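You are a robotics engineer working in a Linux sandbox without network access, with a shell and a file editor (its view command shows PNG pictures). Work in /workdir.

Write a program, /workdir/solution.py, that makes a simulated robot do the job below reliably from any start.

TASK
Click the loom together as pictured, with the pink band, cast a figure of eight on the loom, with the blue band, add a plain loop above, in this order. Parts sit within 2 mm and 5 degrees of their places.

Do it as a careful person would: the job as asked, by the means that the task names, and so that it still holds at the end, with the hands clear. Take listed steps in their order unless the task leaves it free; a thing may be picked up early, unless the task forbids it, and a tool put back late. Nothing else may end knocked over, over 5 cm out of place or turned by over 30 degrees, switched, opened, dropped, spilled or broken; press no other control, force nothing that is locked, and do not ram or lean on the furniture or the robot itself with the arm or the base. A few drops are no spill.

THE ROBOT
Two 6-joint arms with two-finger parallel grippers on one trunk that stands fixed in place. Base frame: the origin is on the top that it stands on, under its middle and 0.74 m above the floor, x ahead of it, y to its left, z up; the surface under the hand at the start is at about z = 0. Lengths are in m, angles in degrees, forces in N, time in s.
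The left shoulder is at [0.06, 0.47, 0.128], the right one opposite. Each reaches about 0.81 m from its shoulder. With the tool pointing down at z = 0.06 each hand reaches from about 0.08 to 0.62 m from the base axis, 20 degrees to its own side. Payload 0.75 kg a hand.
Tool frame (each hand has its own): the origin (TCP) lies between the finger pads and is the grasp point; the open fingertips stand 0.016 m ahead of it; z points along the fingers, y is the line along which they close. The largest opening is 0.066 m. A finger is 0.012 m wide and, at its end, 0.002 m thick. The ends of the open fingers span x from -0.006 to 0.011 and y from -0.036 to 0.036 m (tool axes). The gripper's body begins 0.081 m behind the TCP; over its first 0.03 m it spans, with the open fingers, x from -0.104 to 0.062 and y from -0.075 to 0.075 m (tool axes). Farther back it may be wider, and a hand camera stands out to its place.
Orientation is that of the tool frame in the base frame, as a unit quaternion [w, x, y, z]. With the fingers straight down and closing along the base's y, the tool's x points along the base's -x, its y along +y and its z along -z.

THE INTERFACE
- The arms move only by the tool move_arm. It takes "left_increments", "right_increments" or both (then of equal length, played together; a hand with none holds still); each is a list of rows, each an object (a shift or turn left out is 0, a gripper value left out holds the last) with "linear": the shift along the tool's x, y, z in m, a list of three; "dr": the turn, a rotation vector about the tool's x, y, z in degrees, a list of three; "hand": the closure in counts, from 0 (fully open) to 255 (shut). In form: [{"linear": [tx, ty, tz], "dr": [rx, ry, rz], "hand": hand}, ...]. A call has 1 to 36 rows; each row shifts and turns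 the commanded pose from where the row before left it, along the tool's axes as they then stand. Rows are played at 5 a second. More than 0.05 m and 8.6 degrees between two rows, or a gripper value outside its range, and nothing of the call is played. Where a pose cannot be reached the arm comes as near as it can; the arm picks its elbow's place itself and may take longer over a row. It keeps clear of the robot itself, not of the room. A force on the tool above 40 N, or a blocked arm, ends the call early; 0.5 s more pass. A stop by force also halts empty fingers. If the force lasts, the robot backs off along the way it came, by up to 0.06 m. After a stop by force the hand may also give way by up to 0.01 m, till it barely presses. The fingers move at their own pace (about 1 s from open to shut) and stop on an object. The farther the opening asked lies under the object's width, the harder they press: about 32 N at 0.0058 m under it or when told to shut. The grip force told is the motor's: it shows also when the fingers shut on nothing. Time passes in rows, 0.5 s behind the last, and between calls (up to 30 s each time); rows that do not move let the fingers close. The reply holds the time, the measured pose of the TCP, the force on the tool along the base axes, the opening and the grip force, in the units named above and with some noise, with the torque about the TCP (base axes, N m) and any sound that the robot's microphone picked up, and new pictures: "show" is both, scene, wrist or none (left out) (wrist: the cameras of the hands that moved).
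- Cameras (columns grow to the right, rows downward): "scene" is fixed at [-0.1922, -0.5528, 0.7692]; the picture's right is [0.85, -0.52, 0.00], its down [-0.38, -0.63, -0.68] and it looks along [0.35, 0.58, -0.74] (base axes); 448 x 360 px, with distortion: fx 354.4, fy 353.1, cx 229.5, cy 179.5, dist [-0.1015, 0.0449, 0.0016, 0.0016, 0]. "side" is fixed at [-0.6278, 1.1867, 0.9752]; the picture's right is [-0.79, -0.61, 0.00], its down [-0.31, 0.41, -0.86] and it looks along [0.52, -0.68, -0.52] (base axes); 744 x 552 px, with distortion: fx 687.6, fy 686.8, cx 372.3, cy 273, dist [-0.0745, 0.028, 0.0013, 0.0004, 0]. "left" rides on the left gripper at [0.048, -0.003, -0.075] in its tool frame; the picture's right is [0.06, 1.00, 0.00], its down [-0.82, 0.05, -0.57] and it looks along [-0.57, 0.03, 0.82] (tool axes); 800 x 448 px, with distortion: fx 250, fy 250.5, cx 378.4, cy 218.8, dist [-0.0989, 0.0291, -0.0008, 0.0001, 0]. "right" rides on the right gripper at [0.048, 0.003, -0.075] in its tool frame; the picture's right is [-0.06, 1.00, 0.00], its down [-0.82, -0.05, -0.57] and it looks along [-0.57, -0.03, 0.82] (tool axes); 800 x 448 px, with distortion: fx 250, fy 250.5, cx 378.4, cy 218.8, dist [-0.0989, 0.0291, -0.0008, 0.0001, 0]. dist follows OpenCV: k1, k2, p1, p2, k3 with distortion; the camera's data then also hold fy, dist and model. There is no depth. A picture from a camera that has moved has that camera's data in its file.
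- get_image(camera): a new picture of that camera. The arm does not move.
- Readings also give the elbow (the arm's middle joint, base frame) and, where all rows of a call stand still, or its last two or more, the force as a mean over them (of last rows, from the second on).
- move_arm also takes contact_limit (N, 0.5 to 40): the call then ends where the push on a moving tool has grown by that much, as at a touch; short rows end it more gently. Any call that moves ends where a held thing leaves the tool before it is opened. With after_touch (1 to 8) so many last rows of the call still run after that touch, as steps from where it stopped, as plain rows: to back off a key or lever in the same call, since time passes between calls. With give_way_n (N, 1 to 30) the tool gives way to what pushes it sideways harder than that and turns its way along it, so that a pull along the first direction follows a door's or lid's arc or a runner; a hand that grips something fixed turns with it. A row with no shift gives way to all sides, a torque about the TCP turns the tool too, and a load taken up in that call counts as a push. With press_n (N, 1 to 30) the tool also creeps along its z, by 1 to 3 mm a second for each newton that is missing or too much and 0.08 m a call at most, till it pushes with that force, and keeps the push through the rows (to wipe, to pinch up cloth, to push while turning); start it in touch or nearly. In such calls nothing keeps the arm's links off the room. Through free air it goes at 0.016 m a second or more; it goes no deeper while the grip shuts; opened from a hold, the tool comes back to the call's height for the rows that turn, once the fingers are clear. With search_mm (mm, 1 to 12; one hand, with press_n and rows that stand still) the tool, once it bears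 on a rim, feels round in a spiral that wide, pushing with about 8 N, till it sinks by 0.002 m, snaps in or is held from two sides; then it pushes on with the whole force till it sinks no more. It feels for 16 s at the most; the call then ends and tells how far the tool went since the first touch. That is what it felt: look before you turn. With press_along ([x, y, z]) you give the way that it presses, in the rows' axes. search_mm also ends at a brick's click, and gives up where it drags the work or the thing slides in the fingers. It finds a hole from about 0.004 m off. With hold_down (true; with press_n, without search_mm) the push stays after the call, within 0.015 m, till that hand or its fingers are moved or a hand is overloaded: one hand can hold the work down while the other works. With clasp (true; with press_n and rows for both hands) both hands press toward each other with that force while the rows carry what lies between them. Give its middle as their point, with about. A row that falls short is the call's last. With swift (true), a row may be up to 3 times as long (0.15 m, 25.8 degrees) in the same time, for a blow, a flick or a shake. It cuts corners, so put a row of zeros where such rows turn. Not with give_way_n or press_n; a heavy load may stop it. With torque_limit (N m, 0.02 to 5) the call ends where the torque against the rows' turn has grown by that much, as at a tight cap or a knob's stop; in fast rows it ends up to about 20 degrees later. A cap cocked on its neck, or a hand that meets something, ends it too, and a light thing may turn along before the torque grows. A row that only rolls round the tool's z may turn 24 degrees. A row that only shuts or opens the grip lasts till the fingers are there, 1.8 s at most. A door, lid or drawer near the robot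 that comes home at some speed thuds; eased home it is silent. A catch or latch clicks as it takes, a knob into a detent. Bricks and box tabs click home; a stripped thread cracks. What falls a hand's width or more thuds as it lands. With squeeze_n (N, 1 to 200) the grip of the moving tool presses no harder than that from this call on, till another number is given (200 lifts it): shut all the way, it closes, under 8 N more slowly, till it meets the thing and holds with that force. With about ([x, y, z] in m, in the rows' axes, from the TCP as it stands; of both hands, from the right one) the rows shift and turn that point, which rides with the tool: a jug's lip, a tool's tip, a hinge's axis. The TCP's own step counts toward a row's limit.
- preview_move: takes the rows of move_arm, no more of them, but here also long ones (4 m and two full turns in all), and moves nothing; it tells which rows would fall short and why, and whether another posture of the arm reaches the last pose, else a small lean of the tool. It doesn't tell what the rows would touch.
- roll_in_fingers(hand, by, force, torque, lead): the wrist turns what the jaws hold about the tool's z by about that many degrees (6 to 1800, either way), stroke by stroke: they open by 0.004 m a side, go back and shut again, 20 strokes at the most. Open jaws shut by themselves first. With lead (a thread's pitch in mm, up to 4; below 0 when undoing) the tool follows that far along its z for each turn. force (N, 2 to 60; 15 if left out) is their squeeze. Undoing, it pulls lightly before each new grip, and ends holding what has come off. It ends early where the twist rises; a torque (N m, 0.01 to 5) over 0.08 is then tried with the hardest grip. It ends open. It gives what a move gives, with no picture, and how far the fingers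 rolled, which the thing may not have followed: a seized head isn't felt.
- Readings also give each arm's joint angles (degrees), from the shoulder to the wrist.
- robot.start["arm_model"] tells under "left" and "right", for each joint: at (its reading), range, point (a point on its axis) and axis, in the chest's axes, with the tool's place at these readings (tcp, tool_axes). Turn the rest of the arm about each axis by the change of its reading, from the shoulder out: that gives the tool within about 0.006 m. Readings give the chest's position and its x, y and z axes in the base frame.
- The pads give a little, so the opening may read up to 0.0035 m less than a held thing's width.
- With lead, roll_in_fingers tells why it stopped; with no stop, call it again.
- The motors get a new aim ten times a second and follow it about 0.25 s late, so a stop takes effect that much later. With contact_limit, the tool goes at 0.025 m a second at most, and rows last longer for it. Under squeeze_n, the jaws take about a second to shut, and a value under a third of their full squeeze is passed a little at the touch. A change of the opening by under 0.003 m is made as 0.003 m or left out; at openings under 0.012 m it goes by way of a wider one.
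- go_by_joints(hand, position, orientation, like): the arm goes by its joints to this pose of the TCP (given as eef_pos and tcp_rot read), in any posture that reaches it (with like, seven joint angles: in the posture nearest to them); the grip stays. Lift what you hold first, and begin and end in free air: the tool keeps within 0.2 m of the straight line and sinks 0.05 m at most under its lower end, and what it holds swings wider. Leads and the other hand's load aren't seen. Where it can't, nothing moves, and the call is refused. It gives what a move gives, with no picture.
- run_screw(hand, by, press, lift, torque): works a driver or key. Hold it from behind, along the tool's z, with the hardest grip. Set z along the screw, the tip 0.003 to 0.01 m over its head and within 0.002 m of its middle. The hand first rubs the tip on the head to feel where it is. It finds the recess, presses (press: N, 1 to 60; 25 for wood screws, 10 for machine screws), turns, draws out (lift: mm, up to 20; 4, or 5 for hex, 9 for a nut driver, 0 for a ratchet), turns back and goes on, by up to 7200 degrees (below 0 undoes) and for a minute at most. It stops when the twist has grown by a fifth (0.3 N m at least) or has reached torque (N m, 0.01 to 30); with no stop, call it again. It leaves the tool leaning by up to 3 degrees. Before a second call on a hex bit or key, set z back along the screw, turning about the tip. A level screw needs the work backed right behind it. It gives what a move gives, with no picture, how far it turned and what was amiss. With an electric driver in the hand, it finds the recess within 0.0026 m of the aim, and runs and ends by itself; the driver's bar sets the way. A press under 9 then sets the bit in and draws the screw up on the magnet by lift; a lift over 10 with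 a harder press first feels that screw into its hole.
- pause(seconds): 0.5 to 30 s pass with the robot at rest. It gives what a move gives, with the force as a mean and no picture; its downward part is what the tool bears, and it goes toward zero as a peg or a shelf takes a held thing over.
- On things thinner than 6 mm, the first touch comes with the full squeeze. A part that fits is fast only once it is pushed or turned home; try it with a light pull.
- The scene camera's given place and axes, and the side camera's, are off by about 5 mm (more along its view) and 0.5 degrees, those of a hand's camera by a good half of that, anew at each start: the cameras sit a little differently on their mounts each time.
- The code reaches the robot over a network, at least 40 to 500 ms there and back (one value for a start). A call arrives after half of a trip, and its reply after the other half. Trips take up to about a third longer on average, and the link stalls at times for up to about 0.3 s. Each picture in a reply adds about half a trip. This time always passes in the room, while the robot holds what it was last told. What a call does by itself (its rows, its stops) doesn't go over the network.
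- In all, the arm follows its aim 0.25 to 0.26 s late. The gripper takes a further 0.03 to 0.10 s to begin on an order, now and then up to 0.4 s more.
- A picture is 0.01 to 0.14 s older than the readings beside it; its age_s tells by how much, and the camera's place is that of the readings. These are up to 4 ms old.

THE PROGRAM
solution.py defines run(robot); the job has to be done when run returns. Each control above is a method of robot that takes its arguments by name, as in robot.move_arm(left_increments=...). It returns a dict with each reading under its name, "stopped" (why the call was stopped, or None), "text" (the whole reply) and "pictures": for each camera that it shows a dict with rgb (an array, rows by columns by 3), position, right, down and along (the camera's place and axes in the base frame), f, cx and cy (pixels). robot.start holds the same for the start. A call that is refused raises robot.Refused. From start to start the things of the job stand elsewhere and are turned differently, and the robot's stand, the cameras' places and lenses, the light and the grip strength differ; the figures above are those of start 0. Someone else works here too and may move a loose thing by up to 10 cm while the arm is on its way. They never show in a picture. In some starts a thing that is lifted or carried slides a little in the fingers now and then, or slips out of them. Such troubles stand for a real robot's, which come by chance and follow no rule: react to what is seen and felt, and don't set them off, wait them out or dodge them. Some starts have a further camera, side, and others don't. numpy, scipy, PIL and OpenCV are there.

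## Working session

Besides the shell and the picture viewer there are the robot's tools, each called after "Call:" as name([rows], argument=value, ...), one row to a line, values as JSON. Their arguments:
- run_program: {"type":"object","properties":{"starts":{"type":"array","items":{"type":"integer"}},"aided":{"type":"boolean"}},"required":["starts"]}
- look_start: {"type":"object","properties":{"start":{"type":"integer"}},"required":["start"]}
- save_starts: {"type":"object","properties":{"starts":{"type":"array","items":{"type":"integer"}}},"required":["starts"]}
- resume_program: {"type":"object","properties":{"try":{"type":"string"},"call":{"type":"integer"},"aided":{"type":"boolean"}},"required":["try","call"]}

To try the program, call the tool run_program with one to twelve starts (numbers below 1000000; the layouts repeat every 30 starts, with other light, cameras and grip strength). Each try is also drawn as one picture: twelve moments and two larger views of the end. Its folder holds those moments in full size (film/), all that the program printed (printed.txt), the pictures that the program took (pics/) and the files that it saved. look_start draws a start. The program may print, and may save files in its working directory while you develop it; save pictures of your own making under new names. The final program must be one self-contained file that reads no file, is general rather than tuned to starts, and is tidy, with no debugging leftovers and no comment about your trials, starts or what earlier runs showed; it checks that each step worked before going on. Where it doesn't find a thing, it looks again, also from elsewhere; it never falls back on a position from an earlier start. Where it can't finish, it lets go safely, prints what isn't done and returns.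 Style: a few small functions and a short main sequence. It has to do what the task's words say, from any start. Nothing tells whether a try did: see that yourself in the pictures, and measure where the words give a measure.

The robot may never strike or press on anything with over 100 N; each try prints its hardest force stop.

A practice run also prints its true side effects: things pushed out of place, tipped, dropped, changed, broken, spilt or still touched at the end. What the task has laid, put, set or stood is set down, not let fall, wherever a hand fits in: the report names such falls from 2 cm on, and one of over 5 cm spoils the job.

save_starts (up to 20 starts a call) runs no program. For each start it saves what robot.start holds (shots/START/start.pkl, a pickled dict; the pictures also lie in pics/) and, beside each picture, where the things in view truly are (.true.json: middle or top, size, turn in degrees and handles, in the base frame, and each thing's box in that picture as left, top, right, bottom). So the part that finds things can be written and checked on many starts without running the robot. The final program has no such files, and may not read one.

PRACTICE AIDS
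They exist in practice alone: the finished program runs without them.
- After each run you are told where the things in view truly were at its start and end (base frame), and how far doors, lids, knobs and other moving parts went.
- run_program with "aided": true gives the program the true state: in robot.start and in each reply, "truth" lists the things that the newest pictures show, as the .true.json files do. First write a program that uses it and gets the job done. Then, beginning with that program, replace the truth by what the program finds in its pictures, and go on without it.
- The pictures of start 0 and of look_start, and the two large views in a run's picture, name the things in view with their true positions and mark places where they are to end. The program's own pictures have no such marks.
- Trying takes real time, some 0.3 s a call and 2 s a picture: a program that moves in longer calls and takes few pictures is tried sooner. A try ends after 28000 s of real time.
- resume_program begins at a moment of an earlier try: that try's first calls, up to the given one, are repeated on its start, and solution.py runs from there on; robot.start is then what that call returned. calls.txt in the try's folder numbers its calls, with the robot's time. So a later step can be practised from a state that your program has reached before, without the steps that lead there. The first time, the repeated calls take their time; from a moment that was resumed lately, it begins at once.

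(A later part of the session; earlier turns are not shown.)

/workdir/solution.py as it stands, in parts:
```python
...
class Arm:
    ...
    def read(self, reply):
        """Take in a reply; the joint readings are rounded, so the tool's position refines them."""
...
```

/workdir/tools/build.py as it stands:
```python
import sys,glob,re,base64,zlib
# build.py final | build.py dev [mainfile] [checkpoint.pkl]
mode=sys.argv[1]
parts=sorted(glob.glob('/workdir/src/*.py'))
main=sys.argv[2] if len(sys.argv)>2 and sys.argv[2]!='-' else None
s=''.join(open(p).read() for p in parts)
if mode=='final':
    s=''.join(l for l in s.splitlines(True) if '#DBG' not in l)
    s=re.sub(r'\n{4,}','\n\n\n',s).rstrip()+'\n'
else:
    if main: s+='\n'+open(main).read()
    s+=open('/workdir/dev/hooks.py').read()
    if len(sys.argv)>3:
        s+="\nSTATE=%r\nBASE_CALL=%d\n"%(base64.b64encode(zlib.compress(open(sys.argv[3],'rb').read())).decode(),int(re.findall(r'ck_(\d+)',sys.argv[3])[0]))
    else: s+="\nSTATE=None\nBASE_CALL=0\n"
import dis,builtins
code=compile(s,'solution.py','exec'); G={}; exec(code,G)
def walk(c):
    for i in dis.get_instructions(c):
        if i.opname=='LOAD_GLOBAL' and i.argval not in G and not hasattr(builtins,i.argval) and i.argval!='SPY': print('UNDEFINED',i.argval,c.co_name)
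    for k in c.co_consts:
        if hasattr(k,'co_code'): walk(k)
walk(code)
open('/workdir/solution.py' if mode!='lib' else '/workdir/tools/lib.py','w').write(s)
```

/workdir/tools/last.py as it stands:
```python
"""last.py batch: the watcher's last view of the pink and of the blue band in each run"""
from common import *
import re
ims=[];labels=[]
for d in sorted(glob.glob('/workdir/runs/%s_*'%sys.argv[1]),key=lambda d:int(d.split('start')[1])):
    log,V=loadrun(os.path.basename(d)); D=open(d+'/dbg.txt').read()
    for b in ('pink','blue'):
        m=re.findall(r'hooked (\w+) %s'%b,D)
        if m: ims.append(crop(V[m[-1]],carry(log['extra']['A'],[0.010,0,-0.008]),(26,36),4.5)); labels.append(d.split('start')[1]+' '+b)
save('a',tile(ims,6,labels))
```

View /workdir/v/a.png

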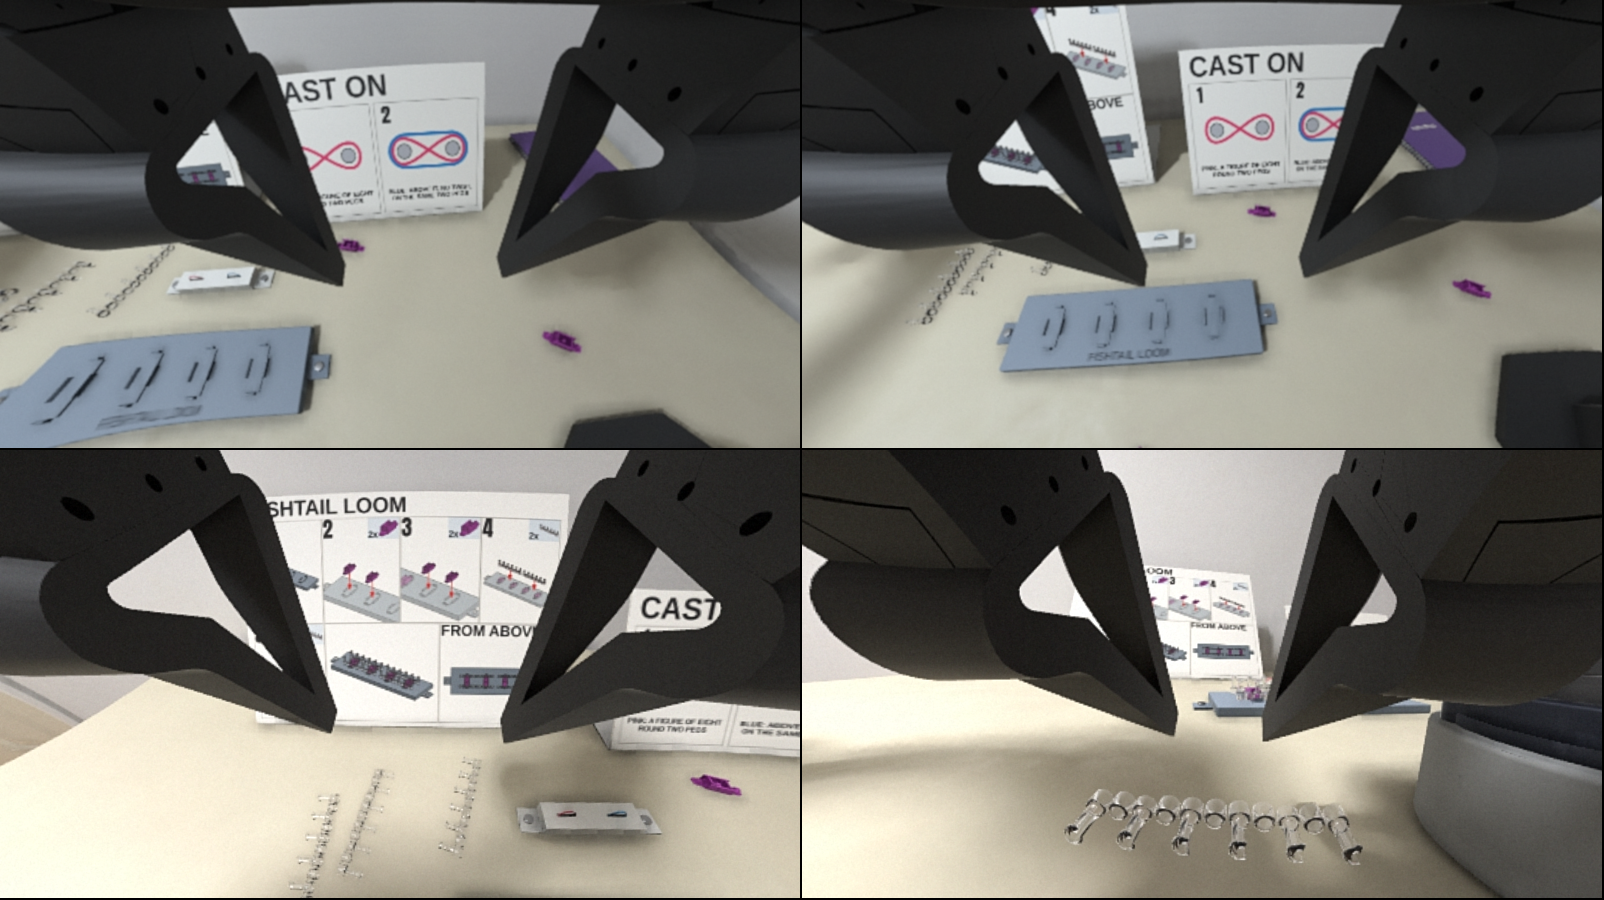

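```bash
cd /workdir && for s in 24 28 15 29; do echo == $s; grep -B7 -A6 'TROUBLE.*\(missed\|not where\)' runs/055_start$s/dbg.txt | grep -v -e '  ck' -e push -e '\[call' | cut -c1-190; done; grep -c . runs/055_start1/dbg.txt; grep -B3 -A14 'seated False' runs/055_start*/dbg.txt | cut -c1-150 | head -40
```

```text
== 24
  tweak 212 [-0.23 -0.01 -0.18]
  seated True r30 217 [-0.19  0.52  0.28 -0.38  1.09 -0.21]
peg bar 2 left [ 82.95 184.57] -> [128.  84.] 30.0 tilt 47.0 J3 153.0 387
  located l21 0.151 [-2.71  0.   -1.73  0.    3.44 -0.  ]
  down 3 [ 0.21 -0.34  0.37] [ 0.28 -0.04  0.46] [-1.3  1.8  1.2]
  gripped 0.0 [-0.27  0.62 -0.24  0.45  0.11  0.44] [ 0.46 -0.08 -1.44]
TROUBLE 401 a peg bar was missed 0.034 [ 97.55 198.17  48.14] 
 search [array([0.08, 0.18])]
  recognise ['l24', 'l25'] [[0.34, 0.3], [0.09, 0.05], [0.12, 0.11], [0.1, 0.12], [0.1, 0.12]] []
  hint [ 32. 218.] 144 (array([ 32.87, 215.85,   4.14]), 143, array([-0.  ,  1.  , -0.03]))
peg bar 2 left [220.19 169.79] -> [208. 116.] -30.0 tilt 47.0 J3 131.0 468
== 28
  seated True l40 0.276 [-1.8   0.14 -1.27 -0.05 -0.3   0.09]
peg bar 3 left [ 94.15 147.19] -> [148.5 -12. ] 90.0 tilt 0.0 J3 124.0 734
  located l41 -0.057 None
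  across [('l42', 0.244), ('l43', -0.044)] [array([-4.74, -0.  , -0.61])]
  down 4 [-0.6   1.17 -0.04] [ 0.8  -0.57  0.17] [0.1 0.6 0. ]
  gripped 0.0 [-1.77 -0.29  0.1   0.79 -0.32 -0.22] [ 0.33 -1.29 -0.38]
TROUBLE 762 a peg bar was missed 0.034 [101.37 140.92  45.3 ] 
 search [array([0.09, 0.14])]
  recognise ['l46', 'l47'] [[0.29, 0.41], [0.19, 0.21], [0.07, 0.2], [0.07, 0.18], [0.07, 0.18]] []
  hint [122. 220.] 76 (array([121.08, 217.02,   4.1 ]), 76, array([ 0.  ,  1.  , -0.04]))
peg bar 2 left [109.92 219.76] -> [160. -28.] -90.0 tilt 47.0 J3 119.0 794
== 15
peg bar 3 left [138.41 -60.67] -> [100.5  20. ] 90.0 tilt 0.0 J3 64.0 673
  located l31 0.195 [-0.44  0.   -0.1   0.    0.37  0.  ]
  down 1 [ 0.02 -0.51  7.61] [ 0.01 -0.07  0.01] [-0.5  6.7  5.3]
  down 0 [ 0.23 -0.54  7.61] [ 0.03  0.03 -0.06] [-1.  -3.6  5.7]
  down 1 [ 0.32 -0.82  7.6 ] [ 0.16  0.03 -0.06] [-1.1  6.9  6.1]
  gripped 0.0 [-0.31  1.28 -7.82  0.09  0.04  0.11] [ 0.03 -0.29  0.07]
TROUBLE 689 a peg bar was missed 0.0339 [120.4  -64.85  53.34] 
 search [array([ 0.14, -0.06])]
  recognise ['r33', 'r34'] [[0.3, 0.23], [0.09, 0.13], [0.09, 0.13], [0.1, 0.07], [0.1, 0.08]] [0.13, 0.09, 0.02, 0.21, 0.09, 0.04, 0.15]
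  hint [126. -62.] -84 (array([124.91, -61.97,   4.06]), -86, array([-0.  ,  1.  , -0.03]))
peg bar 3 left [ 31.1  178.63] -> [100.5 100. ] 90.0 tilt 0.0 J3 127.0 740
== 29
  in hand r30 0.063 None 0.0234
  in hand r30 0.029 None 0.0234
  put [-3.42 -1.45 -2.43  0.39  0.12 -0.44] [-1.  -3.4  4.1]
peg bar 1 right [145.05 -61.07] -> [218.27 -39.63] -90.0 tilt 0.0 J3 102.0 878
  located r31 0.07 None
  across [('r32', 0.08), ('r33', 0.027)] []
TROUBLE 892 a peg bar was not where it had been 0.0659 [ 89.18 -54.61 104.88] 
 search [array([ 0.15, -0.06])]
  recognise ['r36', 'r37'] [[0.24, 0.19], [0.09, 0.18], [0.07, 0.18], [0.1, 0.16], [0.11, 0.16]] []
  hint [142. -62.] -56 (array([144.5 , -68.07,   4.05]), -55, array([ 0.  ,  1.  , -0.03]))
peg bar 2 right [153.89 -61.43] -> [160. -60.] 90.0 tilt 47.0 J3 128.0 929
262
runs/055_start27/dbg.txt-  push 34 [-0.32 -0.75  0.99] [ 0.36  1.48 28.33] False
runs/055_start27/dbg.txt-  push 37 [-0.44 -1.29 -2.34] [ 1.69  3.66 27.92] False
runs/055_start27/dbg.txt-  tweak 166 [ 0.24 -0.08 -0.  ]
runs/055_start27/dbg.txt:  seated False r31 0.308 [ 1.34 -0.52  0.98  0.33  0.17 -1.47]
runs/055_start27/dbg.txt-  down 3 [-0.01 -0.21  2.98] [0.15 0.14 0.03] [-0.3 -1.9  6.2]
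runs/055_start27/dbg.txt-  down 2 [-0.61 -0.29  3.19] [0.06 0.4  0.21] [-0.5 -2.9  6.2]
runs/055_start27/dbg.txt-  down 2 [0.19 0.26 3.03] [ 0.23  0.12 -0.14] [ 0.3 -0.4  7.8]
runs/055_start27/dbg.txt-  push 7 [0.28 0.25 4.42] [0.13 1.71 4.82] False
runs/055_start27/dbg.txt-  push 10 [0.29 0.26 4.52] [-0.31  0.08  5.99] False
runs/055_start27/dbg.txt-  push 13 [0.19 0.26 4.51] [ 1.07  1.43 11.09] False
runs/055_start27/dbg.txt-  located r32 0.38 [ 1.61 -0.51  0.97 -0.07 -0.38 -1.11]
runs/055_start27/dbg.txt-  down 3 [-0.78 -1.2  -0.3 ] [-0.42  0.73 -0.26] [-2.2 -2.4 -0.9]
runs/055_start27/dbg.txt-  gripped 0.0078 [ 1.23  0.08  0.19 -0.3   0.73 -0.27] [ 0.03  0.09 -0.07]
runs/055_start27/dbg.txt-  tweak 131 [ 0.03 -0.1  -0.48]
runs/055_start27/dbg.txt-  in hand r33 0.391 [-0.38 -0.18  0.61 -0.22  1.28  1.78] 0.0078
runs/055_start27/dbg.txt-  landed 8 [ 1.07 -0.3   1.6  -0.27 -0.71 -0.41] [-0.4 -1.3  4.6]
runs/055_start27/dbg.txt-  push 7 [-0.21 -1.04  1.66] [-0.2  -0.1   4.25] False
runs/055_start27/dbg.txt-  push 10 [-0.31 -1.06  1.19] [ 0.69  1.07 13.46] False
--
runs/055_start27/dbg.txt-  push 34 [-0.6  -1.   -0.97] [ 0.86  1.97 27.38] False
runs/055_start27/dbg.txt-  push 37 [-0.29 -1.47 -3.22] [ 1.92  3.16 34.44] False
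runs/055_start27/dbg.txt-  tweak 166 [-0.13 -0.2   0.44]
runs/055_start27/dbg.txt:  seated False r34 0.328 [ 0.71 -0.54  0.76 -0.37 -0.01 -1.14]
runs/055_start27/dbg.txt-  down 6 [ 0.32  0.11 -0.82] [ 0.04  0.16 -0.35] [-1.  -3.7  2.7]
runs/055_start27/dbg.txt-  push 7 [0.42 0.1  0.59] [-0.68  0.31  1.7 ] False
runs/055_start27/dbg.txt-  push 10 [0.43 0.22 0.4 ] [-0.02 -0.52  5.67] False
runs/055_start27/dbg.txt-   [call 754 t=1003.0] None ['heard: snap']
runs/055_start27/dbg.txt-  push 13 [ 0.27 -0.16 -0.22] [ 0.67  1.36 11.48] True
runs/055_start27/dbg.txt-  ck before peg bar 3 756
runs/055_start27/dbg.txt-peg bar 2 left [363.69 373.87] -> [304. 180.] -60.0 tilt 42.0 J3 160.0 778
runs/055_start27/dbg.txt-  located l33 0.141 [ 0.51  0.   -0.21 -0.    0.92 -0.01]
runs/055_start27/dbg.txt-  down 2 [-0.73 -0.6   0.56] [-0.05 -1.04  0.76] [-1.1 -0.3  0.7]
runs/055_start27/dbg.txt-  gripped 0.0239 [ 0.32  0.6  -1.14  0.17 -0.95  0.38] [ 0.28 -0.4   0.36]
runs/055_start27/dbg.txt-  in hand l34 0.16 [ 0.25 -1.3  -0.79  1.35  1.39  0.2 ] 0.0239
runs/055_start27/dbg.txt-  put [ 1.15 -0.15  0.8   0.12 -0.54  0.18] [-3.1  1.7  3. ]
runs/055_start27/dbg.txt-  ck put down 804
runs/055_start27/dbg.txt-peg bar 1 left [304.01 180.13] -> [227.5   80.14] -90.0 tilt 0.0 J3 111.0 815
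```

```bash
cd /workdir
python tools/build.py final && wc solution.py && awk 'length>130' solution.py | wc -l && awk 'length>120' solution.py | wc -l && awk 'length>140 {print FILENAME": "FNR": "length}' solution.py | wc -l; python - <<'EOF'
import ast,re,collections
s=open('/workdir/solution.py').read(); t=ast.parse(s)
names=collections.Counter(re.findall(r'[A-Za-z_]\w*',s))
for n in ast.walk(t):
    if isinstance(n,(ast.FunctionDef,ast.ClassDef)) and names[n.name]<2 and not n.name.startswith('__'): print('unused',n.name)
    if isinstance(n,ast.Name) and isinstance(n.ctx,ast.Store) and names[n.id]<2: print('unused var',n.id,n.lineno)
    if isinstance(n,ast.alias) and names[n.asname or n.name]<2: print('unused import',n.name)
    if isinstance(n,ast.FunctionDef):
        st={m.id for m in ast.walk(n) if isinstance(m,ast.Name) and isinstance(m.ctx,ast.Store)}|{a.arg for a in n.args.args}
        ld={m.id for m in ast.walk(n) if isinstance(m,ast.Name) and isinstance(m.ctx,ast.Load)}
        if st-ld-{'_','self'}: print(n.name,st-ld-{'_','self'})
L=sorted(((n.end_lineno-n.lineno+1,n.name) for n in ast.walk(t) if isinstance(n,ast.FunctionDef)),reverse=True); print(len(L),L[:12])
EOF
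which black pyflakes flake8 2>&1 | head
```

```text
 1746 11541 87689 solution.py
7
50
2
unused run
182 [(39, 'calibrate'), (33, 'plan'), (32, 'recognise'), (27, 'travel'), (24, 'fit_board'), (23, 'fit_camera'), (22, 'prepare'), (22, 'line_to'), (20, 'fit_bar'), (20, 'board_views'), (19, 'lower'), (18, 'find_edges')]
which: no black in (/usr/local/sbin:/usr/local/bin:/usr/sbin:/usr/bin:/sbin:/bin)
which: no pyflakes in (/usr/local/sbin:/usr/local/bin:/usr/sbin:/usr/bin:/sbin:/bin)
which: no flake8 in (/usr/local/sbin:/usr/local/bin:/usr/sbin:/usr/bin:/sbin:/bin)
```

```bash
cd /workdir && grep -v '#DBG' src/*.py | awk '{i=index($0,":"); l=substr($0,i+1); if (length(l)>120) print substr($0,5,2) "|" l}'
```

```text
25|                 for corners, top in (([(21.35, 2.7), (18.6, 4.5)], 0.7), ([(14.2, 4.5), (10.6, 7)], 0.7), ([(8.3, 7)], 8.85))]
25|        rows += [(point, np.cross([0, 0, 1], point - [x * MM, 0, 0])) for size, z in rims for point in circle(x, size, z, 24)
25|    rays = points[:, None] / MM + np.arange(0.5, 30)[:, None] * ((eye - points) / norm(eye - points, axis=1)[:, None])[:, None]
25|        seen &= ~((off < radius - 0.1) & (off > (BORE + 0.1) * (x not in PEGS)) & (rays[..., 2] > bottom) & (rays[..., 2] < top)).any(1)
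25|    found = sample(np.dstack([cv2.GaussianBlur(view.grain, (0, 0), blur), view.free]), view.project(moved, inv(pose) @ view.pose))
25|        steps = np.r_[best, np.repeat(best, 12, 0) + random.normal(size=(240, 6)) * np.minimum(spread * np.r_[1, 1, 1, 5, 1, 1], doubt / 2)]
25|        along, across, _ = np.moveaxis(carry(turn('z', -yaw), np.dstack([*np.meshgrid(ticks, ticks, indexing='ij'), 0 * ticks[None].repeat(len(ticks), 0)])), -1, 0)
30|        return carry(shift(*self.shoulder) @ turn('z', -self.sign * joints[0]) @ turn('y', joints[1]), UPPER_ARM * [0, 0, 1])
30|        self.slack = np.clip(self.slack + turned_back * np.clip(lag - 0.15 * SLACK, -0.4, 0.4) / 4, SLACK / 2, 1.5 * SLACK)
30|        """Correct until the tool is within so many mm of the goal, level and in height, unless it bears on something."""
30|                steps = self.swung_to(self.pose[2, 3] - min(0.7 * (height + depth), max(height / 2, 2.5 * MM))) - self.joints
40|            beside, room = np.transpose([[self.clearance(arm, joints, hull, tops) for tops in (heights, self.heights)] for joints in way]) / MM
40|            return (np.clip(20 - beside, 0, 30) ** 2 + 10 * np.clip(-room, 0, 30) ** 2).sum() + len(way) + 0.5 * top / MM
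40|        edges = mapped(views, lambda view: ndimage.minimum_filter(shows_table(view), 3) | (purple(view.rgb) > 0.1)) < 0.6
40|        self.fixed = ndimage.maximum_filter(np.minimum(2 * np.cumsum(hidden, 0) * MAP_STEP + 0.012 * hidden, 0.27), (3, 29))
40|        self.fixed[-1] = self.fixed[:, (MAP_Y < max(self.sides[0], MAP_Y[1])) | (MAP_Y > min(self.sides[1], MAP_Y[-2]))] = 1
40|        failures = sum(hand is arm and norm((pose - place)[:3] * [0.1, 0.1, 0.1, 1]) < 0.05 for hand, place in self.failed)
40|        stops = [arm.solve(pose) for pose in [upright_at(HUB, arm), arm.lifted(poses[0], 0.13 - poses[0][2, 3])] + poses]
40|                poses = [flat(*eye[:2], yaw, eye[2]) @ turn('y', tilt) @ DOWN @ shift(*-arm.mount[:3, 3]) for yaw in range(0, 360, 20)]
40|                poses = [pose for pose in poses if self.clearance(arm, arm.solve(pose), finger_points(FULL_OPEN)) > 0.025]
40|        """Slanting pictures of a level rectangle (corner in mm) from both of its sides, by whichever hand can take them."""
40|        rim = carry(self.board, [[x * BOARD_HALF[0], y * BOARD_HALF[1], 0] for x in (-1, 1) for y in (-1, -0.5, 0, 0.5, 1)])
45|    """Of rows of scores and poses, one row for each way to lie, the best pose in the best row; None if it scores too little.
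45|    score, pose = max(max(rows, key=lambda fits: sum(score for score, _ in fits)), key=lambda fit: fit[0], default=(0, None))
45|    rests = [shift(z=height * MM) @ turn('x', roll) @ shift(z=-4.4 * MM) for roll, height in ((0, 4.4), (90, 7), (-90, 7), (180, 4.4))]
45|    # Leaning, by its sides or its studs; by its tabs, at a slant that lets it be tipped over; by its faces as it lies on a side.
45|                    for z, way, opening, width in ((1.5, 0, 0.024, 0.013), (1.5, 90, 0.05, 0.04), (6.5, 0, 0.024, 0.013))
45|                   + [Grip(shift(z=4.4 * MM) @ turn('x', roll + yaw / 30) @ shift(z=-depth * MM) @ reach_down(0, yaw), 0.052, 0.04, 15)
45|                   + [Grip(shift(z=4.4 * MM) @ turn('x', roll) @ shift(z=-3 * MM) @ reach_down(lean, yaw), 0.022, 0.008, 15)
45|        return [place for _, place in sorted(hints, key=lambda hint: hint[0]) if on_map(scene.fixed, place[None, :3, 3]) < 0.03]
45|                spots = sorted(spot_crosses(view, patches, floor + 4 * MM), key=lambda spot: norm((spot - place)[:2, 3]))
45|                yield from ((view, patches, shift(z=-4 * MM) @ spot) for spot in spots[:1] if norm((spot - place)[:2, 3]) < 0.045)
45|        raised = [list(on_board(roll, spot))[-len(perched):] for roll in (0, 20, -20, 90, -90, 180) for _, _, spot in perched]
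45|            return view.sparkle * ~painted(view, np.eye(4), [carry(part.pose, part.hull * [1.05, 1.2, 1.05]) for part in parts])
45|                   ((0, 0, ON_ITS_SIDE), (0, 180, ON_ITS_SIDE), (14, 180, ON_ITS_SIDE), (7, 0, np.eye(4)), (-4, 0, np.eye(4)))]
45|    """Enter a part as loose.  Its ends look alike: it is taken to lie on the side, or else to point the way, that it last did."""
45|    part = kind(max(pose, pose @ turn('z', 180), key=lambda pose: 2 * pose[2, :2] @ last[2, :2] + pose[:3, 0] @ last[:3, 0]))
50|    stands = list(islice((place for place in places(np.eye(4)) if any(finishes(place, max(bend, 35) + 2))), 300 * bool(first)))
50|            if any(moves(list(islice(holds(scene, part, move[2], max(bend, 35) + 2), 6)), stands[::3])) and permitted(*move):
50|    """The loose part of a kind that is fewest moves from these seats, the number of moves and the first of them; or None.
50|    """The pose in the tool's frame of the part in the fingers, which may have slid there; None if it shows too faintly."""
50|    """Push down ever harder until something snaps in; give up early if the tool stays high over its floor or slides past it."""
60|    """A tool pose at the top of a standing ring, whose axis is its frame's x; with these yaws it takes the ring by its faces."""
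60|        stops = (3, 30, 0), (40, 20, 0), (40, -12, 0), (21, 2, 0.33), (21, 2, 0.67), (40, -12, 1), (40, 20, 1), (3, 30, 1)
60|            place = shift(-back, 0, 0.11) @ turn('y', -tilt) @ turn('z', yaw) @ DOWN @ shift(*-self.watcher.mount[:3, 3])
60|        """How far the band reaches toward -y and toward +y where it passes a place along the row; zeros if it does not."""
60|        """Where aside the fingertips bring a band with these sides over the row, were they to move so many times as far as it."""
60|        return self.is_hooked(view, band, -0.8 * band.depth) and self.sides(view, band, 17, -0.8 * band.depth).min() > 2.9
60|        """The stops that hang the ring under the fingers on the inner peg, roll the hand and stretch it past the outer peg."""
60|        """Lower the fingertips behind the outer peg, swaying to work both strands off its cap; tells whether they got down."""
```

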